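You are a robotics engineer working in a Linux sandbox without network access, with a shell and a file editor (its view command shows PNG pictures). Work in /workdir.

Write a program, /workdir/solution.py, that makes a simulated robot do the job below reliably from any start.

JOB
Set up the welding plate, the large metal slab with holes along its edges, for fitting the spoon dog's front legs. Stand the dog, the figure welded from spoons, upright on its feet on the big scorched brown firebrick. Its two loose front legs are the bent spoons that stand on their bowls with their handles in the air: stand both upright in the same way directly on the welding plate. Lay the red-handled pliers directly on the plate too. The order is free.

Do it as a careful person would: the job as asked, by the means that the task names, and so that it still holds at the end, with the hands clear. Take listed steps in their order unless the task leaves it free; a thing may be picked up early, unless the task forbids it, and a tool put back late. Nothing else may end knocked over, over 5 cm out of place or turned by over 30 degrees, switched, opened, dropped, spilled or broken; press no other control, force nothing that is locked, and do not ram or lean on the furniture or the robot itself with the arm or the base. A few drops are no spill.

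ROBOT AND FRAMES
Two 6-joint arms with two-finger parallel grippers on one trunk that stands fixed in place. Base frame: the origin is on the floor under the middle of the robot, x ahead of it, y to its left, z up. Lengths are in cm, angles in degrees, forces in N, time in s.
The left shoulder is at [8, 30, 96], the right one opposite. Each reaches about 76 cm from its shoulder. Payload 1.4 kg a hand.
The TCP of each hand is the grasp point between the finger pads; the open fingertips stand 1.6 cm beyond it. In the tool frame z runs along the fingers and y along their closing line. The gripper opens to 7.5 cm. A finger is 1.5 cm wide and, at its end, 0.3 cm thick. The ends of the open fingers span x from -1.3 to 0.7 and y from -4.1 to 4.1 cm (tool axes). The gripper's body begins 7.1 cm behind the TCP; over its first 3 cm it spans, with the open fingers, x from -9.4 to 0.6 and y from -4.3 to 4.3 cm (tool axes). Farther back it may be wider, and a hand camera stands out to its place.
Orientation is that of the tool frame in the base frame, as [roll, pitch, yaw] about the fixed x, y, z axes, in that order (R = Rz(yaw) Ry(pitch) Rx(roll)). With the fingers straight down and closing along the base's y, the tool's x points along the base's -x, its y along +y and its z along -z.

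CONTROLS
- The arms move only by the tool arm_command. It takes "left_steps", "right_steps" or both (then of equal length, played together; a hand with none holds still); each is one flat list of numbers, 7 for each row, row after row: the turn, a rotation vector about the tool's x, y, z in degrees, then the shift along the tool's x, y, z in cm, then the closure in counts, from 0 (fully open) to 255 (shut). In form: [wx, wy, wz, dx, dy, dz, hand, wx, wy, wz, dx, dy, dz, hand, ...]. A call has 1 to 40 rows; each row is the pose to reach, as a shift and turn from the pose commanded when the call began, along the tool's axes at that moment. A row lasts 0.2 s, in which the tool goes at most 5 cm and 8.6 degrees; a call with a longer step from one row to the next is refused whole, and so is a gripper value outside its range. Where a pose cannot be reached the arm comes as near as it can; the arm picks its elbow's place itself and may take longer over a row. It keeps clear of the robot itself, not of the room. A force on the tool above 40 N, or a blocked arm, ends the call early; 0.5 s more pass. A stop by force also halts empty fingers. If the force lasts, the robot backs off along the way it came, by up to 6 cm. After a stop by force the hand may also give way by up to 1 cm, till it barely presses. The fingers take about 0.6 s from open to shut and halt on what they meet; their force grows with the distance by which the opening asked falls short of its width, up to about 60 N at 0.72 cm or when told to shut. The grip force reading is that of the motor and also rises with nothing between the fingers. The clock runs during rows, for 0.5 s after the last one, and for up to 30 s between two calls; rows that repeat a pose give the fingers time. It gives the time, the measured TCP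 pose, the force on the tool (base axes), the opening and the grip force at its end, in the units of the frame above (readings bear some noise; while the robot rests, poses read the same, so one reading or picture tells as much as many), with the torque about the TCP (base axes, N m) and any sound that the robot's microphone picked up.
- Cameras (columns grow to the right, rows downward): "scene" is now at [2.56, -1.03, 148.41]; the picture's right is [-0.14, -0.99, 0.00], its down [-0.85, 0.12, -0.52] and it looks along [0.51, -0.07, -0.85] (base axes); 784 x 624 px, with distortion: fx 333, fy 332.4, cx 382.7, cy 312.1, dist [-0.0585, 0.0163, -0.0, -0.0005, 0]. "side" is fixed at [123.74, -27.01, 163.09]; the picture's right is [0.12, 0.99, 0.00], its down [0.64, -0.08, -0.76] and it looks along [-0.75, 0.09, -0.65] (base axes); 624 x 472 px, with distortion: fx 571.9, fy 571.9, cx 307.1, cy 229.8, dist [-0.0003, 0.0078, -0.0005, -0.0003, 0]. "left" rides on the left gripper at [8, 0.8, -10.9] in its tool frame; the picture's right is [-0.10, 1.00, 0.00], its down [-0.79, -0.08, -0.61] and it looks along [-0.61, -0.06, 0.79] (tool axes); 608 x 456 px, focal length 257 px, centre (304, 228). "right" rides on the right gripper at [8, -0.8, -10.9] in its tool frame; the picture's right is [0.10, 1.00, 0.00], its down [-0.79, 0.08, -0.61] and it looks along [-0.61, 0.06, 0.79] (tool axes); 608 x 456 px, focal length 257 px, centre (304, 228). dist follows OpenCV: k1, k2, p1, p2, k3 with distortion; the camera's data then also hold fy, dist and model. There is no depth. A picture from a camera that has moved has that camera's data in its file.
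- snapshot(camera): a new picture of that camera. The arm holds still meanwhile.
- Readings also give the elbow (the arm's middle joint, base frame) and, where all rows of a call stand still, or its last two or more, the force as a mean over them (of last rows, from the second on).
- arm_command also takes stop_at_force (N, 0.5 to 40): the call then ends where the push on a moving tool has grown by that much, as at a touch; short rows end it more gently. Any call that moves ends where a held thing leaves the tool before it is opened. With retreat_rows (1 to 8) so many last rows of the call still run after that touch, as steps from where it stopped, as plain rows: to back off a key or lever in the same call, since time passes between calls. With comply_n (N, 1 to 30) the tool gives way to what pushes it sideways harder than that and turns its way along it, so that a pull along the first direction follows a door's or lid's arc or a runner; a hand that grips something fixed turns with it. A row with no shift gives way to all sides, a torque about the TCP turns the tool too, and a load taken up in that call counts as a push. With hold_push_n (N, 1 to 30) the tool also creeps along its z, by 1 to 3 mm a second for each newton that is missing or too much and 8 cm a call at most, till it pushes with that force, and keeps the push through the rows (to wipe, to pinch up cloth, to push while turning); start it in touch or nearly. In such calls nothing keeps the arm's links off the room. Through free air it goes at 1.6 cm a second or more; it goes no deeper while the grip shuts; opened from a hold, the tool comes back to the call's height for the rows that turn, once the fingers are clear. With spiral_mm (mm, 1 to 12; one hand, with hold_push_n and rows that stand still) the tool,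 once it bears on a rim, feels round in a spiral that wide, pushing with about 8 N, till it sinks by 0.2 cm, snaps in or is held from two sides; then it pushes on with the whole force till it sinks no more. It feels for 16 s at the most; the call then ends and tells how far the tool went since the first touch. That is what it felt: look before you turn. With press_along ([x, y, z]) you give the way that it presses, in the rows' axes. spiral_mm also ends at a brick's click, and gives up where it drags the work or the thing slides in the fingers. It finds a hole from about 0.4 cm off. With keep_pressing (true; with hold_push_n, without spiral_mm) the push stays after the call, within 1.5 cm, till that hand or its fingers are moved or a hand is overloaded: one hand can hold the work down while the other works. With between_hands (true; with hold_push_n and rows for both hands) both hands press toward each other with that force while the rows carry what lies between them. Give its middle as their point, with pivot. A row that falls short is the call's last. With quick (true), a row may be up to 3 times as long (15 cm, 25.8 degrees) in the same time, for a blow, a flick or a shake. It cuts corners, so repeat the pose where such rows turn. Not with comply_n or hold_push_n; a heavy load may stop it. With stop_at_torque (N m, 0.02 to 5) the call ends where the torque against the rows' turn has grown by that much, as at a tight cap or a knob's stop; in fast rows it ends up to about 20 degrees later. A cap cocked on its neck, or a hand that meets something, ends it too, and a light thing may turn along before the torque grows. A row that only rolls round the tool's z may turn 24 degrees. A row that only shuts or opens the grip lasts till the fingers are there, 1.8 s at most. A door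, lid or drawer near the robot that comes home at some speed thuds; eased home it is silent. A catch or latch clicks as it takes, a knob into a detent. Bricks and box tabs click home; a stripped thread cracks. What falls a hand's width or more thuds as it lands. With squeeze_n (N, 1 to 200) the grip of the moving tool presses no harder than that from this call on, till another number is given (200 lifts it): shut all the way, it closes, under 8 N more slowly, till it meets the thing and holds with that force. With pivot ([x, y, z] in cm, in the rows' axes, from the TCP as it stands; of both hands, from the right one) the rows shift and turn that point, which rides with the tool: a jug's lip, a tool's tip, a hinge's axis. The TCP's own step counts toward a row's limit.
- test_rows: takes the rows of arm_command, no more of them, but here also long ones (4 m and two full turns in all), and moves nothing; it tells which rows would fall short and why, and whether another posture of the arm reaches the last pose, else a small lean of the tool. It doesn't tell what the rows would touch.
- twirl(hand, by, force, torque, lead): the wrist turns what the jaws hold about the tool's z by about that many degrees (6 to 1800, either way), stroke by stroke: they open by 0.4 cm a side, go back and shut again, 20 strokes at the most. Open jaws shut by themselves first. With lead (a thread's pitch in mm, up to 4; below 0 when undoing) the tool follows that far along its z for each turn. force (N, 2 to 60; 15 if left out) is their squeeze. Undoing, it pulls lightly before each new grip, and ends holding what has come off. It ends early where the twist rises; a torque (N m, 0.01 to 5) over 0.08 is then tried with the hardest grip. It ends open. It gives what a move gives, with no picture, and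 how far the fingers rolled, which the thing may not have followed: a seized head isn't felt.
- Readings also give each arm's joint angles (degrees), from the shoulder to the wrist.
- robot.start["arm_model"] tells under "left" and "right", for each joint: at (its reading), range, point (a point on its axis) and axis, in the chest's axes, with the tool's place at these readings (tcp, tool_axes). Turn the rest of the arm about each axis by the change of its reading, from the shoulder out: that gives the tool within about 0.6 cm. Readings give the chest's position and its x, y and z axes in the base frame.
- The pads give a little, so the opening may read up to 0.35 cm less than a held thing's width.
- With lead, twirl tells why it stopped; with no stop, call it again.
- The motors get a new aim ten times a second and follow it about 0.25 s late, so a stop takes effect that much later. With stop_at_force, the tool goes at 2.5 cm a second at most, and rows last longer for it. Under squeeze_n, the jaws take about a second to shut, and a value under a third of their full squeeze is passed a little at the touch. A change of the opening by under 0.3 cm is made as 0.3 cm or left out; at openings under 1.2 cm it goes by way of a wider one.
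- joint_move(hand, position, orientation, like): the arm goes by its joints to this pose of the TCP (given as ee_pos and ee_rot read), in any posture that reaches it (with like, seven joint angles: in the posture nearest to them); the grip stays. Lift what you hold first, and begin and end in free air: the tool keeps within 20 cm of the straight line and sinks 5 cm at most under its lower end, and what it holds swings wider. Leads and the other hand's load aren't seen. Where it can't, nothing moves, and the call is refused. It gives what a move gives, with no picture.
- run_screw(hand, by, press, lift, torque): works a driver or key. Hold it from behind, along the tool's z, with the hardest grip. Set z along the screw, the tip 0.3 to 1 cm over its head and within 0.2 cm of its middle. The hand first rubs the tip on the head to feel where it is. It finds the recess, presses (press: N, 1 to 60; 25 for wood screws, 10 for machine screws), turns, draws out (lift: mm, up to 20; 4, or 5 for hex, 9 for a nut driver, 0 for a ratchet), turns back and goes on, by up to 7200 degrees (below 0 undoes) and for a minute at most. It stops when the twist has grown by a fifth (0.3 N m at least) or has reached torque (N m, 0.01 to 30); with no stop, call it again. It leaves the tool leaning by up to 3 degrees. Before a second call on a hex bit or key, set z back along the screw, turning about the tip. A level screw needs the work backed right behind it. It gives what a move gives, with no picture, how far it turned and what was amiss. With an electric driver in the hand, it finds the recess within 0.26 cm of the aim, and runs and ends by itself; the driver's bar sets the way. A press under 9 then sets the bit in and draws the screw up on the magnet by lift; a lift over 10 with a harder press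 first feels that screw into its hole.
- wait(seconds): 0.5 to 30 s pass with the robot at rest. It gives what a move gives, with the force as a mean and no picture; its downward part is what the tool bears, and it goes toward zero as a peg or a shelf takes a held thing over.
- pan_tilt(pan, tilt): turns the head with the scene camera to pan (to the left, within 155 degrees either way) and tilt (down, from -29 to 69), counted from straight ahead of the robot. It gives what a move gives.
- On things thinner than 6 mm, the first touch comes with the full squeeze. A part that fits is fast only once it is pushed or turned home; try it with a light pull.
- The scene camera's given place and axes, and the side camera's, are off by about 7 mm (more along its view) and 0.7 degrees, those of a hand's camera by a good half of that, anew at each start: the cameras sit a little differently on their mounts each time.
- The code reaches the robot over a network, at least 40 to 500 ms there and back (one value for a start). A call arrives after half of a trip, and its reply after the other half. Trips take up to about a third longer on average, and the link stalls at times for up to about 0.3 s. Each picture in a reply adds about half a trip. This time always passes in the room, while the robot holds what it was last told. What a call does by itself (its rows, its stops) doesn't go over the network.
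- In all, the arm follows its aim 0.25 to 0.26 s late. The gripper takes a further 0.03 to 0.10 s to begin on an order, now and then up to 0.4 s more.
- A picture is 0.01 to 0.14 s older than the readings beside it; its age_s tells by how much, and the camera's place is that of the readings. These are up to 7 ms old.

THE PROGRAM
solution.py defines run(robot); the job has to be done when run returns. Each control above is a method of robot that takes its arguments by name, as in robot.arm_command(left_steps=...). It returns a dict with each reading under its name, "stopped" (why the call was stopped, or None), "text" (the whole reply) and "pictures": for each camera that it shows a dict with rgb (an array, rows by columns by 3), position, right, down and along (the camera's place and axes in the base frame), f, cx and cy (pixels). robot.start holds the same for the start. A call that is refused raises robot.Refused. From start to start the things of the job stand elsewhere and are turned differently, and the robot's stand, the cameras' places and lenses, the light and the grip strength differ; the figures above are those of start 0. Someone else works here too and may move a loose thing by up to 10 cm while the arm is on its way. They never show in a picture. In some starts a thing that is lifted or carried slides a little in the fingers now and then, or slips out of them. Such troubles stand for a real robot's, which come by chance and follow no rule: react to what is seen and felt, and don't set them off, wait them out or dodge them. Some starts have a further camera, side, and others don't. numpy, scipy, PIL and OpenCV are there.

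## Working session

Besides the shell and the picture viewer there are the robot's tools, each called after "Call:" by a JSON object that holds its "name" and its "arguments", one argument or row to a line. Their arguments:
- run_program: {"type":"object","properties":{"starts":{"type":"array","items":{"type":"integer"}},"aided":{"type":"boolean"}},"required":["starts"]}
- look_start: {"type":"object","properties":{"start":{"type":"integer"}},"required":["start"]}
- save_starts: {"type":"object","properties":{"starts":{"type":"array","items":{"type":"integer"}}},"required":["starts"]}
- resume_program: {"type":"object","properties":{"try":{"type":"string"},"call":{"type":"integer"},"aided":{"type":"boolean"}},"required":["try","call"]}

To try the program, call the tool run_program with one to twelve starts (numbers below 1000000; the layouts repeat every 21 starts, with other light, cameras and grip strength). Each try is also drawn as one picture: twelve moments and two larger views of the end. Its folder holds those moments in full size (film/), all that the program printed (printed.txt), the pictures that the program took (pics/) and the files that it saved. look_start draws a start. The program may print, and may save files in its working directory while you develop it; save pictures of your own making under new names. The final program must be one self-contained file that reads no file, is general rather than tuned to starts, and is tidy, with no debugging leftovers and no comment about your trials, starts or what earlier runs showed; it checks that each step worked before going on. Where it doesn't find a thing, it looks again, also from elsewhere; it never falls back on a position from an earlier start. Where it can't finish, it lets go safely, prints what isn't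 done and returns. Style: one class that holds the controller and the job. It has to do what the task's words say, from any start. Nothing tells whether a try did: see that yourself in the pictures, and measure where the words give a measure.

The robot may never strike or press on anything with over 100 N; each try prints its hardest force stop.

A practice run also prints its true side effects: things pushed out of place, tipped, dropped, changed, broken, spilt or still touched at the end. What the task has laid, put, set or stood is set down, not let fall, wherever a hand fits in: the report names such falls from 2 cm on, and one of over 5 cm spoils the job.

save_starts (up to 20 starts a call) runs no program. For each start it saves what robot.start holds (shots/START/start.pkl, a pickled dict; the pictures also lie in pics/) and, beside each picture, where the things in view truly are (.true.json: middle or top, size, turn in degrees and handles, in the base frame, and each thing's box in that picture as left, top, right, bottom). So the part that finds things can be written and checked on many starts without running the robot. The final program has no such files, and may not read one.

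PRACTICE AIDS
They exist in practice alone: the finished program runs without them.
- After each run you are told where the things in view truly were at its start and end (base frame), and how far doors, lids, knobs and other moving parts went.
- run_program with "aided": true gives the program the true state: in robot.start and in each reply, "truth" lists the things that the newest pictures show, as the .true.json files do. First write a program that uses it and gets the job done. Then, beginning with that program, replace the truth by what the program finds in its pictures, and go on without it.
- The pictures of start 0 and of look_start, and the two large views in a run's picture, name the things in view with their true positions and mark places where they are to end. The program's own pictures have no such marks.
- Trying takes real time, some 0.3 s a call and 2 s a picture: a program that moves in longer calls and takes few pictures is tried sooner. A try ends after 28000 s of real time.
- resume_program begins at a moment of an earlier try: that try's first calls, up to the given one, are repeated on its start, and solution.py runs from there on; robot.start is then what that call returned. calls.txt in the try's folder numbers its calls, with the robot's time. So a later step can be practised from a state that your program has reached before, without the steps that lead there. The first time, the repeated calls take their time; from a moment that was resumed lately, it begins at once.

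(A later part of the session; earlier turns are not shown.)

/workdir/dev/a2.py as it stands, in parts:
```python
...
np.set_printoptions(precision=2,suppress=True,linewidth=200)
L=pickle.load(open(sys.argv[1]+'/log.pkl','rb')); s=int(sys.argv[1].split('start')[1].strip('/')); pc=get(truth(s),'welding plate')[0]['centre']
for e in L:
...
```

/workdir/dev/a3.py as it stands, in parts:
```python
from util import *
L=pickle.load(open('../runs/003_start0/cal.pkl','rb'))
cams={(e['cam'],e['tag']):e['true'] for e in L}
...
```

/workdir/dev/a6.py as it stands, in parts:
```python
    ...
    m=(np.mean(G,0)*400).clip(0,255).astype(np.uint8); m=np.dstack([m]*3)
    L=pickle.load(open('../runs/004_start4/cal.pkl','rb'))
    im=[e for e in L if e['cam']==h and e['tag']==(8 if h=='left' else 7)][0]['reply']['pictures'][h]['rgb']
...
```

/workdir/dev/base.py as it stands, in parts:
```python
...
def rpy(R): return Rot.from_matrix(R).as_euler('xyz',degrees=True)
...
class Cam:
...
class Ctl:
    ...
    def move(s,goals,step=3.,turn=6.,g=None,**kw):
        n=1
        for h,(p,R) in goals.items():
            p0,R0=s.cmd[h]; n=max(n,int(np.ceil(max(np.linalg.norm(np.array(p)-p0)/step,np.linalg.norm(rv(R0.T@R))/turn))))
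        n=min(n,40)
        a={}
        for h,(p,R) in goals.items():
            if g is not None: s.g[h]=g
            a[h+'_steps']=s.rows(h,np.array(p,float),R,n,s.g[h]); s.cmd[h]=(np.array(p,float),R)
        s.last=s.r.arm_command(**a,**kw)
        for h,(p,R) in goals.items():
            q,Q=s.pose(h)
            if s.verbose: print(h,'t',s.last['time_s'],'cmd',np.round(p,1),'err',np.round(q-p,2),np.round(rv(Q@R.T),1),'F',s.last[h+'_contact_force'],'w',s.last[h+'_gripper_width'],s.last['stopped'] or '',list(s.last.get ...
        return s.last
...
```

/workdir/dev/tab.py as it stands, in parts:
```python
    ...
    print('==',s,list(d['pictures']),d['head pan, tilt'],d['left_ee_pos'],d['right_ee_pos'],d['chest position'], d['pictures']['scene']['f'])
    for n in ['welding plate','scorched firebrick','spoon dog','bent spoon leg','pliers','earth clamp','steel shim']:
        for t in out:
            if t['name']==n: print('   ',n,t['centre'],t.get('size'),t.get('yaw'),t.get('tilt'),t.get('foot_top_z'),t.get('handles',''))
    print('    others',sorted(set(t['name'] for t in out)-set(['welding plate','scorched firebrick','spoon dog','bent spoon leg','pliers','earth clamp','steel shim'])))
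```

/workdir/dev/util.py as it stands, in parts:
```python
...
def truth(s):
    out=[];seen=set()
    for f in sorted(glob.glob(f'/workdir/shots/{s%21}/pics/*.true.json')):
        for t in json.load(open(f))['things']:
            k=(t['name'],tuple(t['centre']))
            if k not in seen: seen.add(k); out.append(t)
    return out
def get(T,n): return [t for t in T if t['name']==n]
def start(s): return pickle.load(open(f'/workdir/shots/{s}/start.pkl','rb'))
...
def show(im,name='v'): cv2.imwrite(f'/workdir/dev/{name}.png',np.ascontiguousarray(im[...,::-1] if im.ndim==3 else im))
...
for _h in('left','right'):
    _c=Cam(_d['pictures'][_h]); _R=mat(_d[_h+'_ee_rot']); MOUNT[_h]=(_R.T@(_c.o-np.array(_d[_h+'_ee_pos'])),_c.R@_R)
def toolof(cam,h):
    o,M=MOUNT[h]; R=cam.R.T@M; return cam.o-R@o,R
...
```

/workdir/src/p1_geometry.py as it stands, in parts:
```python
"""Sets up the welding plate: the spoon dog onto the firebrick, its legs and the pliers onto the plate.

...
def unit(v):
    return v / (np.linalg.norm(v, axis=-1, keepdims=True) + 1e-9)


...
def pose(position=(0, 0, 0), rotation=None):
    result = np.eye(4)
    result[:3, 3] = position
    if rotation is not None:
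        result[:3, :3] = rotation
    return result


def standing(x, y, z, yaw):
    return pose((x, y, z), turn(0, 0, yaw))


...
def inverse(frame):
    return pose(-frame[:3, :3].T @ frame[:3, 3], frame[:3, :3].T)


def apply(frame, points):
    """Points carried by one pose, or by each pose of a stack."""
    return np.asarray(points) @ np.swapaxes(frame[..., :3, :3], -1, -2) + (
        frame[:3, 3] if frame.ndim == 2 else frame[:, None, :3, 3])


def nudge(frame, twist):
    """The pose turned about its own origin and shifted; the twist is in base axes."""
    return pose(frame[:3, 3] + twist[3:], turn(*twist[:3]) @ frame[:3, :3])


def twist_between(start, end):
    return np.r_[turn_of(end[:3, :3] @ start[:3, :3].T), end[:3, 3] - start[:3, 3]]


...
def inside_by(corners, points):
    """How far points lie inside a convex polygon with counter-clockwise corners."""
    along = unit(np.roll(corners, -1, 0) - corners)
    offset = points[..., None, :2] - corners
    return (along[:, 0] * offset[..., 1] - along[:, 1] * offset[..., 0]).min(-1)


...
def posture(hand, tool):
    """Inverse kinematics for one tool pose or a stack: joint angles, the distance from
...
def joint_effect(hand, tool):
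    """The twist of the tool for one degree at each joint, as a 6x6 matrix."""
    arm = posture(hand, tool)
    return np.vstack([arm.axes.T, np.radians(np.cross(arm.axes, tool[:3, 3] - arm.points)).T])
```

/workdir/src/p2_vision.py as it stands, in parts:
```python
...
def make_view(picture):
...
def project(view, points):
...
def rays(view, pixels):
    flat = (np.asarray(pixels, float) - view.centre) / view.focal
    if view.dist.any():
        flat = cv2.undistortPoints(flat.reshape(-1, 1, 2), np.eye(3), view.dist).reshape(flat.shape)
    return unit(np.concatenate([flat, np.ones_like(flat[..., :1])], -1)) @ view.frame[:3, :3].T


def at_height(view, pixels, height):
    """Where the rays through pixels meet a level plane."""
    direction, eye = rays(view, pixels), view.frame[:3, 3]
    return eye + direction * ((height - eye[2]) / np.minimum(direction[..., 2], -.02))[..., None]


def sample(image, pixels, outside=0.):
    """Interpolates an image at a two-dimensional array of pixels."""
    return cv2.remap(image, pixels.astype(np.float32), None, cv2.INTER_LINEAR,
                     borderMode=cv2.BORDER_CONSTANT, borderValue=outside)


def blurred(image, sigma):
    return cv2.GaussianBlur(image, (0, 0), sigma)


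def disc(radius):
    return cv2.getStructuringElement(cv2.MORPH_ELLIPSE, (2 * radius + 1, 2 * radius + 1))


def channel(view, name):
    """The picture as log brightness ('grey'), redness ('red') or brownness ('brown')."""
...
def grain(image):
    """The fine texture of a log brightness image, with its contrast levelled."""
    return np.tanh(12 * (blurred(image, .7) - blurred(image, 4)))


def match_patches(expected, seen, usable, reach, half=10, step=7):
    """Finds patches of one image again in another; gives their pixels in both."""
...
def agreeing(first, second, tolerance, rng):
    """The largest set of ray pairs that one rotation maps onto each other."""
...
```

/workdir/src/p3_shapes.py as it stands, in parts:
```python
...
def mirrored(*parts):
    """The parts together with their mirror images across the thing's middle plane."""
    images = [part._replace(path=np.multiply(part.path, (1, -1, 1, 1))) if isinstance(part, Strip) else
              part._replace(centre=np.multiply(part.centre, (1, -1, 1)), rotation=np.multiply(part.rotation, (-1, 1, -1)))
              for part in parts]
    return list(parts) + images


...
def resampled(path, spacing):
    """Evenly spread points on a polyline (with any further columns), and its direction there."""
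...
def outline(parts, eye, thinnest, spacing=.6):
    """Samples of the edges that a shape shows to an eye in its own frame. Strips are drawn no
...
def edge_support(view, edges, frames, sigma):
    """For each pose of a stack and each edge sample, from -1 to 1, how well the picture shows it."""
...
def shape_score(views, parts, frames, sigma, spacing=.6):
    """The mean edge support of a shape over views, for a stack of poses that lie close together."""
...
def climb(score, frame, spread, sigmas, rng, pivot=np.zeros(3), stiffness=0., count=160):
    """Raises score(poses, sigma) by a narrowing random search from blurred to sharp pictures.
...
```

```bash
cd /workdir/src; cat > p4_hand.py <<'E'
def hand_balls(opening):
    """Balls (x, y, z, radius) in the tool frame that cover the fingers, the gripper and its camera."""
    fingers = [(x, side * (opening / 2 + y), z, radius) for side in (1, -1) for x, y, z, radius in (
        (-.3, .1, .9, .8), (-.6, .3, -.8, 1.2), (-1.4, .5, -3., 1.9), (-2.2, .6, -5.5, 2.7))]
    body = [(x, y, -8.6, 2.4) for x in (-1.5, -7.) for y in (-3., 0., 3.)]
    return np.array(fingers + body + [(-4.4, 0, -12.5, 3.4), (-4.4, 0, -16.6, 4.), (1.5, 0, -11.5, 1.6),
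                                      (4.7, 0, -11.5, 1.6), (8.7, 0, -11.6, 2.6)])


def arm_balls(hand, tool, opening):
    """The centres and radii of balls that cover an arm, for one tool pose or a stack."""
    joints, balls = posture(hand, tool).points, hand_balls(opening)
    links = [joints[..., i, :] * (1 - share) + joints[..., i + 1, :] * share
             for i, shares in ((1, (0, .2, .4, .6, .8)), (2, (0, .17, .33, .5, .67, .83)), (3, (0, .5)))
             for share in shares]
    return (np.concatenate([apply(tool, balls[:, :3]), np.stack(links, -2)], -2),
            np.r_[balls[:, 3], [5.5] * 6, [4.5] * 7])


def finger_edges(opening):
    """The outline samples of both fingers in the tool frame."""
    points, tangents = resampled(FINGER_OUTLINE - [0, (FULL_OPENING - opening) / 2, 0], .12)
    eye = CAMERA_IN_TOOL['left'][:3, 3] * [1, 0, 1]
    outwards = unit(np.cross(tangents, points - eye))
    both = [np.vstack([part, part * [1, -1, 1]]) for part in (points, tangents, outwards)]
    ones = np.ones(len(both[0]))
    return Outline(*both, ones, ones, np.full(len(ones), 'grey'))


E
cat > p5_class.py <<'E'
# ---------------------------------------------------------------- the job

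BENCH_HEIGHT = 85.
HEAD_AIMS = ((-8, 52), (-25, 50), (12, 50), (-8, 40))

# Where the unknowns lie in the calibration state, and how far each may be expected to be off.
HEAD, PLATE = np.arange(0, 6), np.arange(6, 10)
JOINTS = {'left': np.arange(10, 16), 'right': np.arange(28, 34)}
MOUNT = {hand: JOINTS[hand] + 6 for hand in HANDS}
SLACK = {hand: JOINTS[hand] + 12 for hand in HANDS}
SLACK_SPREAD = np.array([.25] * 3 + [.12] * 3)
STATE_SPREAD = np.r_[[.45] * 3, .4, .4, .6, 20, 20, 1., 20,
                     np.tile(np.r_[.9, .9, .9, 1.5, 1.5, 2.5, [.3] * 3, .25, .25, .35, SLACK_SPREAD], 2)]


class Trouble(Exception):
    """A step did not work out."""


class PlateSetter:
    """Calibrates the robot, finds the things and moves them to their places."""

    def __init__(self, robot):
        self.robot = robot
        self.readings = robot.start
        self.rng = np.random.default_rng(0)
        self.state = np.zeros(len(STATE_SPREAD))
        self.covariance = np.diag(STATE_SPREAD ** 2)
        self.commanded = {hand: self.read_pose(hand) for hand in HANDS}
        self.closure = dict.fromkeys(HANDS, 0)
        self.overview = None
        self.things = {}

    # ------------------------------------------------------------ calibration

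    def read_pose(self, hand):
        rotation = Rotation.from_euler('xyz', self.readings[hand + '_ee_rot'], degrees=True)
        return pose(self.readings[hand + '_ee_pos'], rotation.as_matrix())

    def opening(self, hand):
        return self.readings[hand + '_gripper_width']

    def tool_pose(self, hand):
        """Where the tool truly is."""
        reading = self.read_pose(hand)
        return nudge(reading, joint_effect(hand, reading) @ self.state[JOINTS[hand]] + self.state[SLACK[hand]])

    def reading_for(self, hand, tool):
        """What the arm reads when the tool truly is at a pose."""
        reading = tool
        for _ in range(2):
            reading = nudge(tool, -joint_effect(hand, reading) @ self.state[JOINTS[hand]] - self.state[SLACK[hand]])
        return reading

    @staticmethod
    def head_view(raw, state):
        return raw._replace(frame=raw.frame @ nudge(np.eye(4), state[HEAD]))

    @staticmethod
    def camera_mount(hand, state):
        return CAMERA_IN_TOOL[hand] @ nudge(np.eye(4), state[MOUNT[hand]])

    def plate_pose(self, state=None):
        x, y, z, yaw = (self.state if state is None else state)[PLATE]
        return standing(x, y, BENCH_HEIGHT + PLATE_THICKNESS + z, yaw)

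    def fused(self, misfit, unknowns, start=None):
        """The state and covariance that also explain misfit(state), an array of pixel errors in
        units of their noise. Starting from a given state, outliers get little weight."""
        prior = np.linalg.inv(self.covariance)
        state = (self.state if start is None else start).copy()
        for round_ in range(4):
            errors = misfit(state)
            jacobian = np.zeros((errors.size, len(state)))
            for index in unknowns:
                probe = state.copy()
                probe[index] += .01
                jacobian[:, index] = (misfit(probe) - errors).ravel() / .01
            weights = np.repeat(1 / (1 + (errors ** 2).sum(1)), 2)
            if start is None and round_ == 0:
                weights[:] = 1
            information = prior + jacobian.T @ (jacobian * weights[:, None])
            state -= np.linalg.solve(information, prior @ (state - self.state) + jacobian.T @ (weights * errors.ravel()))
        return state, np.linalg.inv(information)

    def find_holes(self, view):
        """Pixels of the round dark spots that could be the plate's holes."""
        cell = .2
        x, y = np.meshgrid(np.arange(20, 100, cell), np.arange(-90, 70, cell), indexing='ij')
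        pixels = project(view, np.dstack([x, y, np.full_like(x, self.plate_pose()[2, 3])]))
        top = sample(np.where(view.hidden, np.float32(0), channel(view, 'grey')), pixels)
        ring = disc(8) - np.pad(disc(6), 2)
        darkness = cv2.erode(blurred(top, 1), ring) - blurred(top, 2)
        peaks = np.argwhere((darkness > .4) & (darkness == cv2.dilate(darkness, disc(5))) & (top > 0))
        spots = []
        for i, j in sorted(peaks, key=lambda peak: -darkness[tuple(peak)])[:25]:
            window = np.s_[max(i - 6, 0):i + 7, max(j - 6, 0):j + 7]
            brightness = np.exp(top[window])
            weights = np.clip(.7 - brightness / np.percentile(brightness, 80), 0, .3)
            if 25 < weights.sum() / .3 < 80:
                spots.append((pixels[window] * weights[..., None]).sum((0, 1)) / weights.sum())
        return np.array(spots).reshape(-1, 2)

    def locate_plate(self, raw):
        """Finds the plate by the pattern of its holes and calibrates the head camera on it."""
        view = self.head_view(raw, self.state)
        pixels = self.find_holes(view)
        if len(pixels) < 4:
            return False
        spots = at_height(view, pixels, self.plate_pose()[2, 3])[:, :2] @ [1, 1j]
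        holes = PLATE_HOLES[:, :2] @ [1, 1j]
        best = 0
        for a, b in itertools.combinations(range(len(spots)), 2):
            for i, j in itertools.permutations(range(len(holes)), 2):
                factor = (spots[b] - spots[a]) / (holes[j] - holes[i])
                if abs(abs(factor) - 1) < .04:
                    centre = spots[a] - factor * holes[i]
                    gaps = np.abs((centre + factor * holes)[:, None] - spots)
                    merit = np.clip(1 - gaps.min(1) ** 2, 0, 1).sum()
                    if merit > best:
                        best, match = merit, (centre, factor, gaps.min(1) < 1, gaps.argmin(1))
        if best < 4.3:
            return False
        centre, factor, seen, spot = match
        self.state[PLATE[[0, 1, 3]]] = centre.real, centre.imag, np.degrees(np.angle(factor))
        loose = PLATE[[0, 1, 3]]
        self.covariance[loose], self.covariance[:, loose] = 0, 0
        self.covariance[loose, loose] = STATE_SPREAD[loose] ** 2
        self.state, self.covariance = self.fused(
            lambda state: (project(self.head_view(raw, state), apply(self.plate_pose(state), PLATE_HOLES[seen]))
                           - pixels[spot[seen]]) / .5, np.r_[HEAD, PLATE])
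        return True

    def plate_corners(self):
        return apply(self.plate_pose(), np.c_[PLATE_TOP, np.zeros(4)])[:, :2]

    def ground_points(self, view, pixels):
        """Where rays meet the bare plate or bench, and whether it is the plate."""
        height = self.plate_pose()[2, 3]
        on_plate = inside_by(self.plate_corners(), at_height(view, pixels, height)) > 0
        return at_height(view, pixels, height - PLATE_THICKNESS * ~on_plate), on_plate

    def calibrate_fingers(self, hand, raw):
        """Tells from the fingers' outlines how the camera sits on the hand."""
        view = raw._replace(frame=self.camera_mount(hand, self.state), hidden=np.zeros_like(raw.hidden), cache={})
        edges = finger_edges(self.opening(hand))
        doubt = np.sqrt(np.diag(self.covariance)[MOUNT[hand][3]])
        _, found = climb(lambda frames, sigma: edge_support(view, edges, frames, sigma).mean(1), np.eye(4),
                         [.3, .3, .3, .3, .3, .3], (3, 2, 1.2, .8) if doubt > .15 else (2, 1.2, .8), self.rng)
        support = edge_support(view, edges, found[None], .8)[0]
        if min(half.mean() for half in np.split(support, 2)) > .4:
            marks = edges.points[np.linspace(0, len(support) - 1, 8).astype(int)]
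            pixels = project(view, apply(found, marks))
            self.state, self.covariance = self.fused(
                lambda state: project(raw._replace(frame=self.camera_mount(hand, state)), marks) - pixels, MOUNT[hand])

    def mask_gripper(self, hand, raw):
        """Marks the fingers and the gripper's body in a hand picture."""
        view = raw._replace(frame=self.camera_mount(hand, self.state))
        finger = np.vstack([(.65, 6.1, -6.), FINGER_OUTLINE, (-4.6, 3.75, -3.9), (-6., 3.75, -7.)])
        finger -= [0, (FULL_OPENING - self.opening(hand)) / 2, 0]
        body = np.array([(x, y, z) for x, z in ((0., -5.2), (.65, -10.)) for y in (-6.2, 6.2)])
        for part in (finger, finger * [1, -1, 1]):
            cv2.fillPoly(raw.hidden, [project(view, part).astype(np.int32)], 1)
        cv2.fillConvexPoly(raw.hidden, cv2.convexHull(project(view, body).astype(np.int32)), 1)
        raw.hidden[:] = cv2.dilate(raw.hidden, disc(3))

    def calibrate_hand(self, hand, raw):
        """Finds the hand camera's true pose by matching the bench's texture to the overview.
        Gives the calibrated view, and whether the match succeeded."""
        reading = raw.frame @ inverse(CAMERA_IN_TOOL[hand])
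        effect = joint_effect(hand, reading)
        slack = SLACK[hand]
        self.state[slack], self.covariance[slack], self.covariance[:, slack] = 0, 0, 0
        self.covariance[slack, slack] = SLACK_SPREAD ** 2

        def hand_view(state):
            return raw._replace(
                frame=nudge(reading, effect @ state[JOINTS[hand]] + state[slack]) @ self.camera_mount(hand, state))

        rows, columns = raw.hidden.shape
        grid = np.dstack(np.meshgrid(np.arange(columns), np.arange(rows)))
        seen = grain(cv2.pyrDown(channel(raw, 'grey')))
        doubt = np.sqrt(np.trace(effect[:3] @ self.covariance[np.ix_(JOINTS[hand], JOINTS[hand])] @ effect[:3].T))
        state = self.state
        for reach in (22, 7, 3) if doubt > 1.5 else (7, 3):
            view, head = hand_view(state), self.head_view(self.overview, state)
            source = project(head, self.ground_points(view, grid)[0])
            usable = (sample(self.bare, source) > 0) & (rays(view, grid)[..., 2] < -.25) & (raw.hidden == 0)
            expected = grain(cv2.pyrDown(sample(channel(head, 'grey'), source)))
            origins, pixels = (2 * half_size for half_size in match_patches(expected, seen, usable[::2, ::2], reach))
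            if len(origins) > 12 and reach > 3:
                keep = agreeing(rays(view, origins), rays(view, pixels), .015, self.rng)
                origins, pixels = origins[keep], pixels[keep]
            if len(origins) <= 12:
                return hand_view(self.state), False
            points, on_plate = self.ground_points(view, origins)
            marks = project(head, points)

            def misfit(state):
                heights = self.plate_pose(state)[2, 3] - PLATE_THICKNESS * ~on_plate
                points = at_height(self.head_view(self.overview, state), marks, heights)
                return (project(hand_view(state), points) - pixels) / 1.5

            state, covariance = self.fused(misfit, np.r_[HEAD, PLATE[2], JOINTS[hand], MOUNT[hand], slack],
                                           state if reach == 3 else None)
        matched = (np.linalg.norm(misfit(state), axis=1) < 1).sum() > 15
        if matched:
            self.state, self.covariance = state, covariance
        return hand_view(self.state), matched

    # ------------------------------------------------------------ seeing

    def snapshot(self, camera):
        return make_view(self.robot.snapshot(camera=camera)['pictures'][camera])

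    def hand_look(self, hand):
        """A calibrated picture of a hand's camera."""
        raw = self.snapshot(hand)
        if self.closure[hand] < 200:
            self.calibrate_fingers(hand, raw)
        self.mask_gripper(hand, raw)
        return self.calibrate_hand(hand, raw)

    def head_snapshot(self):
        """A picture of the head camera with the arms masked."""
        raw = self.snapshot('scene')
        view = self.head_view(raw, self.state)
        for hand in HANDS:
            centres, radii = arm_balls(hand, self.tool_pose(hand), self.opening(hand))
            depths = apply(inverse(view.frame), centres)[:, 2]
            for pixel, size in zip(project(view, centres), (radii + .5) * 1.1 * view.focal[0] / np.maximum(depths, 5)):
                cv2.circle(raw.hidden, tuple(map(int, pixel)), int(size), 1, -1)
        return raw

    def set_overview(self, raw):
        """Keeps a head picture as the map of the bench, split into bare surface and clutter."""
        self.overview = raw
        view = self.head_view(raw, self.state)
        rows, columns = raw.hidden.shape
        points, _ = self.ground_points(view, np.dstack(np.meshgrid(np.arange(columns), np.arange(rows))))
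        grey = blurred(channel(raw, 'grey'), .8)
        near = (np.abs(points[..., 0] - 65) < 45) & (np.abs(points[..., 1]) < 75) & (raw.hidden == 0)
        light = near & (grey > np.percentile(grey[near], 85) - .9)
        tint = np.log(blurred(raw.rgb.astype(np.float32), 1) + 20)
        tint = tint - tint.mean(-1, keepdims=True)
        coloured = np.linalg.norm(tint - np.median(tint[light], 0), axis=-1) > .12
        level = cv2.medianBlur(np.uint8(grey * 40), 41) / 40
        dark = (grey < level - .55) | (grey < np.median(grey[light]) - 1.1)
        for pixel in project(view, apply(self.plate_pose(), PLATE_HOLES)):
            dark &= cv2.circle(np.ones_like(raw.hidden), tuple(map(int, pixel)), int(view.focal[0] / 60), 0, -1) > 0
        self.clutter = cv2.morphologyEx(np.uint8((dark | coloured) & near), cv2.MORPH_CLOSE, disc(2))
        self.bare = np.uint8(near & (self.clutter == 0))
E
cd ../dev; cat > mk.sh <<'E'
#!/bin/bash
# builds /workdir/dev/sol.py (clean) from the parts
cat /workdir/src/p*.py > /workdir/dev/sol.py
E
chmod +x mk.sh; ./mk.sh; cat > t1.py <<'E'
import sys,pickle,time,importlib
from util import show,truth,get,start
from sol import *
np.set_printoptions(precision=2,suppress=True,linewidth=200)
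class Fake:
    def __init__(s,st): s.start=st
    def snapshot(s,camera): return s.next
def replay(d,verbose=True):
    s=int(d.split('start')[1]); L=pickle.load(open(d+'/log.pkl','rb')); r=Fake(start(s)); j=PlateSetter(r); out=[]
    for e in L:
        r.next=e['reply']; j.readings=e['last']; t=time.time()
        if e['cam']=='scene':
            raw=j.head_snapshot(); ok=j.locate_plate(raw); j.set_overview(raw); out.append(('scene','a',None))
            if verbose: print(ok,j.state[:10],get(truth(s),'welding plate')[0]['centre'])
        else:
            h=e['cam']; j.closure[h]=255 if e['tag']=='g255' else 0
            old=j.state.copy(); v,ok=j.hand_look(h); out.append((h,e['tag'],v))
            T=j.read_pose(h); E=joint_effect(h,T)
            if verbose: print(h[0],e['tag'],ok,'jump',twist_between(nudge(T,E@old[JOINTS[h]]),j.tool_pose(h)),'mount',j.state[MOUNT[h]][3:],'%.1fs'%(time.time()-t))
    out[0]=('scene','a',j.head_view(j.overview,j.state))
    return j,out
if __name__=='__main__':
    j,out=replay(sys.argv[1]); print(j.state[:10]); print(j.state[10:].reshape(2,-1))
    im=j.overview.rgb.copy(); im[j.clutter>0]=(255,0,255); im[j.overview.hidden>0]//=2; im[j.overview.hidden>0,1]+=60
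    v=out[4][2]; b=v.rgb.copy(); b[v.hidden>0,1]+=60
    show(np.hstack([cv2.resize(im[130:450,60:720],None,fx=1.425,fy=1.425),b]))
E
export OMP_NUM_THREADS=1 OPENBLAS_NUM_THREADS=1; python3 t1.py ../runs/004_start0
```

```text
True [  0.2    0.18  -0.14  -0.    -0.05  -0.14  53.58 -30.13  -0.5   -0.18] [53.8, -30.3, 86.0]
l a False jump [0. 0. 0. 0. 0. 0.] mount [0. 0. 0.] 0.3s
r a True jump [-3.14  0.12  3.98  0.08 -0.46  0.1 ] mount [ 0.01 -0.14 -0.03] 0.7s
l 0 True jump [ 1.56 -2.54 -2.16  0.25  0.36  0.78] mount [-0.03 -0.06 -0.18] 0.7s
l 1 True jump [ 0.19 -0.14 -0.28  0.35 -0.17 -0.37] mount [-0.    0.14 -0.61] 0.5s
l 2 True jump [-0.09  0.21 -0.1  -0.16 -0.2  -0.27] mount [-0.03  0.15 -0.63] 0.5s
l 3 True jump [-0.15 -0.17 -0.14  0.09 -0.36 -0.3 ] mount [-0.04  0.14 -0.65] 0.6s
l 4 True jump [ 0.11 -0.22 -0.07 -0.   -0.08 -0.  ] mount [-0.05  0.16 -0.64] 0.5s
l 5 True jump [ 0.25 -0.02 -0.04 -0.24  0.03 -0.28] mount [-0.07  0.15 -0.65] 0.5s
l 6 True jump [ 0.43  0.12  0.02 -0.16 -0.   -0.36] mount [-0.1   0.14 -0.65] 0.5s
l 7 True jump [ 0.27 -0.08 -0.06 -0.09 -0.14 -0.2 ] mount [-0.11  0.13 -0.65] 0.5s
l 8 True jump [-0.23 -0.01 -0.18  0.07 -0.3   0.  ] mount [-0.12  0.13 -0.66] 0.5s
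l 9 True jump [-0.05 -0.24  0.01 -0.04 -0.    0.1 ] mount [-0.1   0.13 -0.66] 0.5s
l 10 True jump [-0.07 -0.1  -0.07  0.1   0.04  0.02] mount [-0.11  0.13 -0.65] 0.5s
l g128 True jump [-0.08 -0.12 -0.02  0.07  0.02  0.02] mount [-0.11  0.12 -0.65] 0.5s
l g255 True jump [-0.1  -0.06 -0.04  0.06  0.04  0.02] mount [-0.11  0.12 -0.65] 0.4s
r 0 True jump [ 0.34 -0.26 -0.48 -0.35 -0.12  0.02] mount [ 0.02 -0.16 -0.02] 0.6s
r 1 True jump [ 0.01 -0.03 -0.05 -0.07  0.02 -0.13] mount [ 0.03 -0.17 -0.02] 0.5s
r 2 True jump [ 0.04 -0.12  0.06  0.03  0.08 -0.08] mount [ 0.05 -0.18 -0.02] 0.5s
r 3 True jump [-0.14 -0.02 -0.13  0.11 -0.13 -0.04] mount [ 0.04 -0.18 -0.02] 0.5s
r 4 True jump [ 0.02  0.04  0.01  0.14 -0.03  0.03] mount [ 0.03 -0.17 -0.02] 0.5s
r 5 True jump [ 0.02 -0.08  0.25  0.06  0.17 -0.09] mount [ 0.02 -0.17 -0.03] 0.7s
r 6 True jump [ 0.07 -0.06  0.11  0.02  0.    0.02] mount [ 0.02 -0.17 -0.03] 0.6s
r 7 True jump [-0.19 -0.01  0.04 -0.    0.01  0.03] mount [ 0.02 -0.17 -0.02] 0.6s
r 8 True jump [ 0.39 -0.12  0.03  0.01  0.02 -0.01] mount [ 0.05 -0.18 -0.02] 0.6s
r 9 True jump [ 0.05  0.02  0.07  0.01  0.   -0.06] mount [ 0.04 -0.19 -0.02] 0.6s
r 10 True jump [-0.1  -0.04 -0.18 -0.04  0.    0.04] mount [ 0.05 -0.18 -0.02] 0.6s
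r g128 True jump [-0.06 -0.06 -0.19 -0.06 -0.01  0.03] mount [ 0.05 -0.19 -0.02] 0.6s
r g255 True jump [-0.05 -0.06 -0.17 -0.05  0.01  0.03] mount [ 0.05 -0.18 -0.02] 0.5s
[  0.18   0.58  -0.06   0.06  -0.84   0.4   54.34 -30.96  -0.46  -0.42]
[[-1.1   0.43 -0.43 -2.33 -1.22  2.19 -0.15  0.5   0.04 -0.13  0.13 -0.65 -0.11 -0.08 -0.02  0.04  0.03  0.02]
 [-0.18 -0.07  0.45 -1.77  0.22 -4.03 -0.08 -0.17 -0.11  0.05 -0.18 -0.02 -0.06 -0.05 -0.17 -0.05  0.01  0.03]]
```

View /workdir/dev/v.png

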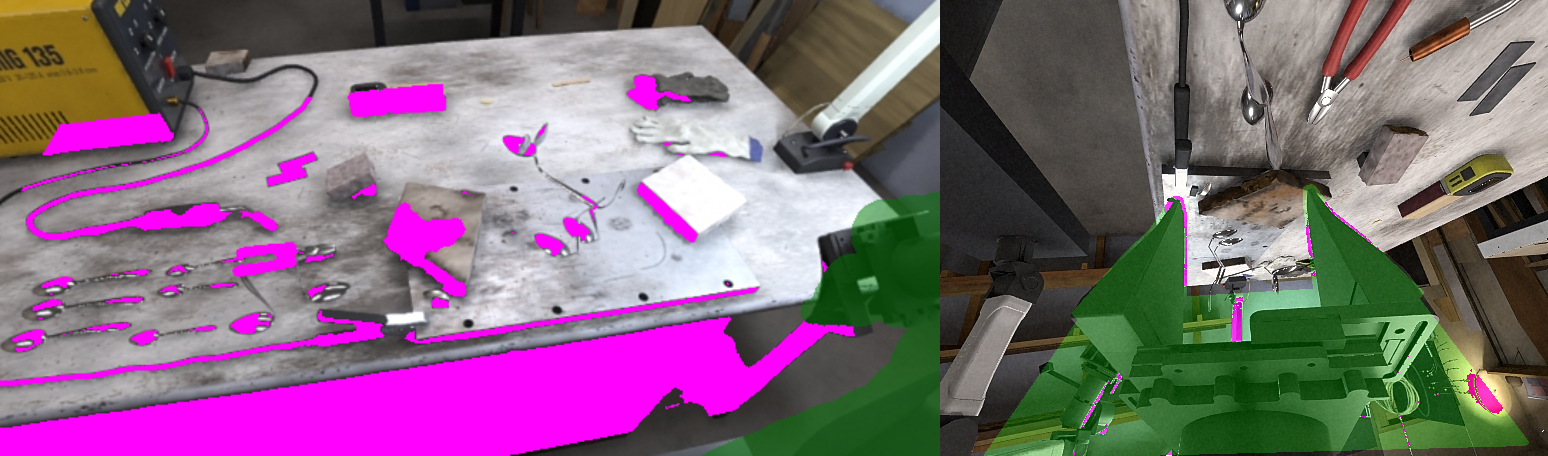

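```bash
cd /workdir/dev; sed -i 's/20, 20, 1., 20,/20, 20, .4, 20,/' ../src/p5_class.py; ./mk.sh; cat > t2.py <<'E'
from t1 import *
import os
def draw(view,name,frame,scale=3,pad=15,parts=None):
    eye=apply(inverse(frame),view.frame[:3,3]); e=outline(parts or SHAPES[name],eye,1.0*np.linalg.norm(eye)/view.focal[0],.3)
    px=project(view,apply(frame,e.points)); lo=np.maximum(px.min(0)-pad,0).astype(int); hi=np.minimum(px.max(0)+pad,view.rgb.shape[1::-1]).astype(int)
    if (hi-lo).min()<5: return np.zeros((10,10,3),np.uint8)
    im=cv2.resize(view.rgb[lo[1]:hi[1],lo[0]:hi[0]],None,fx=scale,fy=scale,interpolation=cv2.INTER_CUBIC)
    for p in (px-lo+.5)*scale-.5: cv2.circle(im,(int(round(p[0])),int(round(p[1]))),1,(0,255,0),-1)
    return im
def tile(ims,W=1800,H=None):
    if H: ims=[cv2.resize(i,None,fx=min(H/i.shape[0],2*H/i.shape[1]),fy=min(H/i.shape[0],2*H/i.shape[1]),interpolation=cv2.INTER_AREA) for i in ims]
    rows=[[]]
    for i in ims:
        if sum(a.shape[1] for a in rows[-1])+i.shape[1]>W: rows.append([])
        rows[-1].append(i)
    out=[]
    for r in rows:
        h=max(a.shape[0] for a in r); r=np.hstack([np.pad(a,((0,h-a.shape[0]),(0,0),(0,0))) for a in r]); out.append(np.pad(r,((0,0),(0,W-r.shape[1]),(0,0))))
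    return np.vstack(out)
OFF={'leg':('bent spoon leg',(-.45,0)),'dog':('spoon dog',(5,0)),'pliers':('pliers',(0,1.)),'brick':('scorched firebrick',(1.7,.7))}
def true_frames(T,name):
    n,o=OFF[name]
    return [standing(*t['centre'][:2],round(t['foot_top_z'][0]),t['yaw']+(90 if name=='brick' else 0))@pose((*o,0)) for t in get(T,n)]
def in_est(j,T,F):
    c=get(T,'welding plate')[0]['centre']; return j.plate_pose()@inverse(standing(c[0],c[1],87,0))@F
if __name__=='__main__':
    D=[]
    for d in['003_start0','004_start0','004_start2','004_start4','004_start8']:
        s=int(d.split('start')[1]); L=pickle.load(open(f'../runs/{d}/log.pkl','rb'))
        if 'last' not in L[0]:
            from util import toolof,Cam,rpy
            last=dict(start(s)); 
            for e in L[2:4]:
                p,R=toolof(Cam(e['reply']['pictures'][e['cam']]),e['cam']); last[e['cam']+'_ee_pos']=p; last[e['cam']+'_ee_rot']=rpy(R)
            last.pop('pictures')
            for e in L: e['last']=last
            pickle.dump(L[1:],open(f'../runs/{d}/log.pkl','wb')); L=L[1:]
        j,out=replay('../runs/'+d,False)
        # second pass with settled state
        views=[('scene','a',j.head_view(j.overview,j.state))]; rel=lambda v:v._replace(frame=inverse(j.plate_pose())@v.frame,cache={})
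        views=[(a,b,rel(v)) for a,b,v in views]
        for e in L[1:]:
            if str(e['tag']).startswith('g'): continue
            j.robot.next=e['reply']; j.readings=e['last']; j.closure[e['cam']]=0; v,ok=j.hand_look(e['cam'])
            if ok: views.append((e['cam'],e['tag'],rel(v)))
        D.append((s,[(a,b,tuple(v)) for a,b,v in views])); print(d,len(views),j.state[:10])
    pickle.dump(D,open('views.pkl','wb'))
E
export OMP_NUM_THREADS=1 OPENBLAS_NUM_THREADS=1; python3 t2.py; cat > t3.py <<'E'
from t2 import *
D=[(s,[(a,b,View(*v)) for a,b,v in V]) for s,V in pickle.load(open('views.pkl','rb'))]
rng=np.random.default_rng(0)
def vis(v,name,F):
    eye=apply(inverse(F),v.frame[:3,3]); e=outline(SHAPES[name],eye,.1); px=project(v,apply(F,e.points))
    return (sample(np.uint8(v.hidden==0),px[None])>0).mean()*(np.linalg.norm(eye)<(42 if not v.dist.any() else 200))
def cases(name):
    out=[]
    for s,V in D:
        T=truth(s); c=get(T,'welding plate')[0]['centre']
        for F in true_frames(T,name):
            F=inverse(standing(c[0],c[1],87,0))@F; vs=[v for a,b,v in V if vis(v,name,F)>.85]
            sc,G=climb(lambda f,sg:shape_score(vs,SHAPES[name],f,sg),F,[0,0,3,.4,.4,0],(2,1.2,.8),rng,count=60)
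            print(name,s,len(vs),round(sc,2),twist_between(np.eye(4),inverse(F)@G)[2:5]); out.append((vs,G))
    return out
if __name__=='__main__':
    ims=[]
    for name,k,idx in(('dog',0,(0,1,3,4,5,6)),('leg',0,(0,1,2,4)),('leg',1,(1,3,5)),('pliers',0,(0,2,4)),('brick',0,(0,1))):
        if k==0: C=cases(name)
        vs,G=C[k]; ims+=[draw(vs[min(i,len(vs)-1)],name,G) for i in idx]
    show(tile(ims,H=400))
E
python3 t3.py
```

```text
003_start0 14 [  0.18   0.43  -0.08   0.16  -0.79   0.33  54.27 -30.8   -0.37  -0.33]
004_start0 24 [  0.17   0.59  -0.06   0.04  -0.87   0.39  54.35 -30.97  -0.47  -0.42]
004_start2 24 [ -0.57  -1.13  -0.58   1.17   0.54   0.68  53.55 -25.08  -0.2    1.06]
004_start4 22 [ -0.26  -0.37  -0.66   0.47   0.41  -0.59  58.29 -29.97  -0.41   0.62]
004_start8 24 [ -0.38   0.72   1.14   0.37  -0.     0.05  53.11 -30.79  -0.2   -0.37]
dog 0 7 0.23 [0.33 0.11 0.1 ]
dog 0 8 0.27 [0.12 0.23 0.09]
dog 2 5 0.28 [0.41 0.11 0.12]
dog 4 3 0.29 [0.53 0.07 0.12]
dog 8 6 0.26 [-0.15  0.11  0.05]
leg 0 7 0.27 [ 2.77  0.4  -0.11]
leg 0 7 0.39 [-1.74 -0.2   0.18]
leg 0 5 0.34 [-0.78  0.45 -0.3 ]
leg 0 6 0.42 [ 0.08 -0.22  0.19]
leg 2 6 0.28 [ 0.95  0.09 -0.13]
leg 2 5 0.41 [-0.57  0.33  0.05]
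leg 4 7 0.26 [-0.63  0.35 -0.02]
leg 4 5 0.4 [-0.4   0.1   0.09]
leg 8 5 0.34 [0.13 0.27 0.1 ]
leg 8 6 0.41 [ 0.75  0.01 -0.01]
pliers 0 5 0.57 [ 2.08 -0.26  0.16]
pliers 0 4 0.58 [ 1.63 -0.23  0.13]
pliers 2 2 0.55 [0.56 0.   0.01]
pliers 4 6 0.53 [ 1.84 -0.04  0.01]
pliers 8 5 0.57 [ 1.59 -0.04 -0.  ]
brick 0 1 0.37 [ 0.35  0.   -0.01]
brick 0 6 0.34 [ 0.09 -0.05  0.05]
brick 2 5 0.35 [-0.38 -0.05 -0.05]
brick 4 2 0.38 [ 0.17 -0.08  0.02]
brick 8 5 0.33 [ 0.2  -0.15  0.04]
```

View /workdir/dev/v.png

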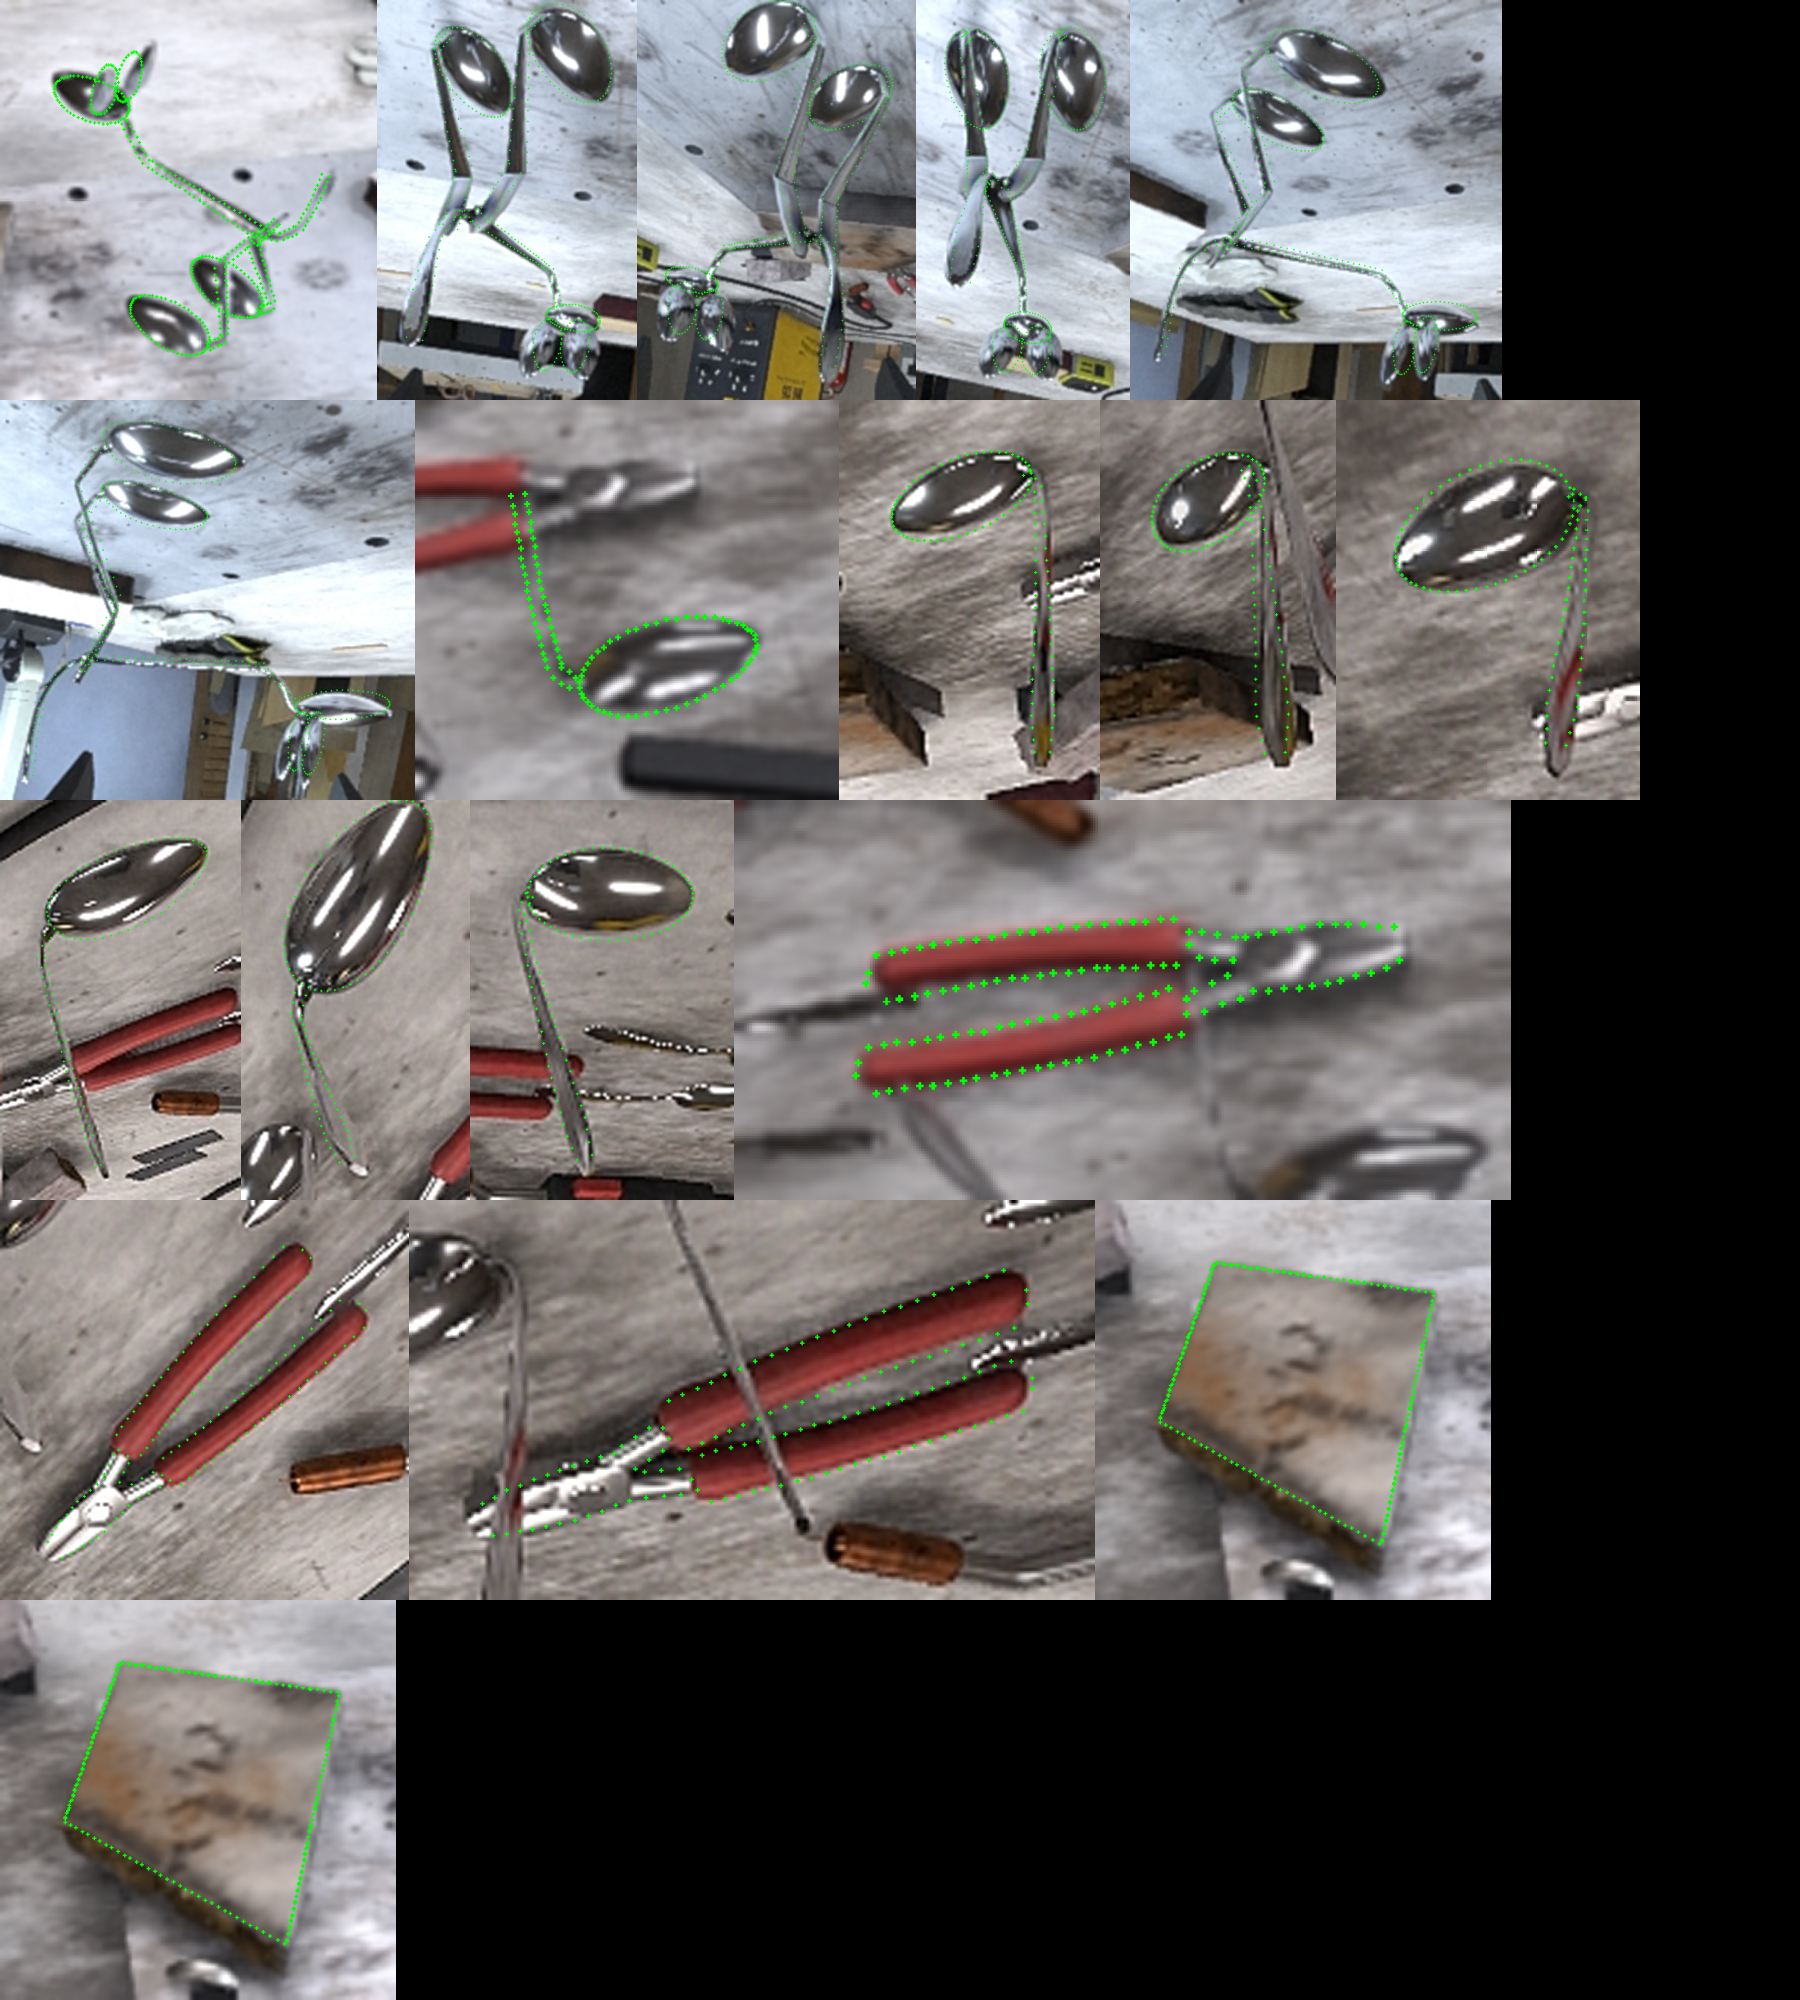

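```bash
cd /workdir/dev; cat > t4.py <<'E'
import sys
from t3 import *
import sol
name=sys.argv[1]
def build(p):
    if name=='leg':
        sol.BOWL_TAPER=p[4]
        zs=[.5,1.6,3.5,7,10.3,11.9]
        return [Dome((0,0,p[3]),tuple(p[:3])),Strip([(p[5+i],0,z,p[11+i]) for i,z in enumerate(zs)],weight=.8)]
    if name=='dog':
        sol.BOWL_TAPER=.1
        return mirrored(Dome((0,p[0],p[1]),tuple(p[2:5]),(0,0,p[5])),Strip(p[6:22].reshape(4,4),weight=.6),Dome(tuple(p[22:25]),tuple(p[25:28]),tuple(p[28:31]),True,.4))+[
          Strip(np.insert(p[31:40].reshape(3,3),1,0,1),weight=.8),Strip(np.insert(p[40:55].reshape(5,3),1,0,1),weight=.5),Dome((p[55],0,p[56]),tuple(p[57:60]),(0,p[60],0),True,.6)]
    if name=='pliers':
        P=SHAPES['pliers']; return mirrored(Strip([(x,p[i],.8,p[4+i]) for i,x in enumerate((1.4,-1.5,-5,-8.5))],p[8],'red'),Strip([(1.7,p[9],.8,.4),(3.3,p[10],.8,.4)],.4,weight=.4))+[Strip([(x,0,.75,p[11+i]) for i,x in enumerate((3.3,5.5,7.3,8.5))],.45,weight=.5)]+P[5:]
if name=='leg':
    p=np.array([3.45,2.05,1.1,.05,.1,3.5,4,3.85,3.45,2.95,2.7,.25,.22,.27,.5,.7,.4]); st=np.full(len(p),.08); st[4]=.03
if name=='dog':
    p=np.array([3.15,.05,3.45,2.05,1.1,-6, 3.5,2.8,.5,.25,4.6,2.6,2.4,.25,2.,1.7,7.3,.55,3.8,.8,11.6,.5, -11.4,1.5,14.3,2.1,1.2,.5,0,90,0, 3.2,10.5,.65,-7.5,9.3,.25,-10.3,11.4,.25, 3.2,10.5,.3,4.8,11.3,.3,5.9,13,.35,6.3,15.5,.55,6.4,18.2,.45, -13.8,11.1,3.45,2.05,1.,-8.]); st=np.full(len(p),.1); st[[5,60]]=2; st[28:31]=6
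if name=='pliers':
    p=np.array([1.45,1.85,2,1.9,.75,.72,.72,.72,.75,1.3,.7,1.1,1.25,1,.55]); st=np.full(len(p),.06)
C=[[v,G] for vs,G in cases(name) for v in vs]
def total(p,sg):
    parts=build(p); return np.mean([shape_score([v],parts,G[None],sg,.3)[0] for v,G in C])
for it,(sg,k) in enumerate([(1.2,2),(1.2,1),(.8,1),(.8,1),(.8,.5)]):
    parts=build(p)
    for c in C: c[1]=climb(lambda f,s:shape_score([c[0]],parts,f,s),c[1],[0,0,1,.15,.15,0],(sg,),rng,count=60,stiffness=.003)[1]
    cur=total(p,sg)
    for i in range(len(p)):
        for sgn in(1,-1):
            n=0
            while n<3:
                q=p.copy(); q[i]+=sgn*k*st[i]; v=total(q,sg)
                if v>cur+2e-4: p,cur=q,v; n+=1
                else: break
            if n: break
    print(it,round(cur,3))
print(list(np.round(p,2).tolist()))
E
export OMP_NUM_THREADS=1 OPENBLAS_NUM_THREADS=1; (python3 t4.py dog | tail -3 > o1.txt & (python3 t4.py leg | tail -3;  python3 t4.py pliers | tail -3) > o2.txt; wait); cat o1.txt o2.txt
```

```text
3 0.369
4 0.372
[3.15, -0.15, 3.55, 1.95, 0.7, -6.0, 3.9, 2.7, 0.9, 0.25, 4.8, 2.5, 2.4, -0.05, 2.2, 1.65, 7.95, 0.65, 3.8, 1.0, 11.75, 0.8, -11.3, 1.95, 14.35, 2.1, 1.4, 0.5, -12.0, 96.0, 0.0, 2.5, 10.9, 0.55, -8.1, 9.3, 0.25, -10.0, 11.35, 0.25, 3.6, 10.7, 0.3, 4.8, 11.3, 0.1, 5.9, 13.0, 0.25, 6.4, 15.5, 0.55, 6.8, 18.0, 0.65, -14.2, 11.3, 3.65, 2.05, 1.0, -6.0]
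3 0.42
4 0.42
[3.53, 2.01, 0.22, 0.05, 0.19, 3.9, 4.08, 3.93, 3.37, 2.79, 2.62, 0.25, 0.22, 0.11, 0.5, 0.7, 0.4]
3 0.592
4 0.592
[1.39, 1.88, 2.12, 2.02, 0.93, 0.6, 0.54, 0.54, 0.75, 1.3, 0.82, 1.46, 1.25, 0.94, 0.55]
```

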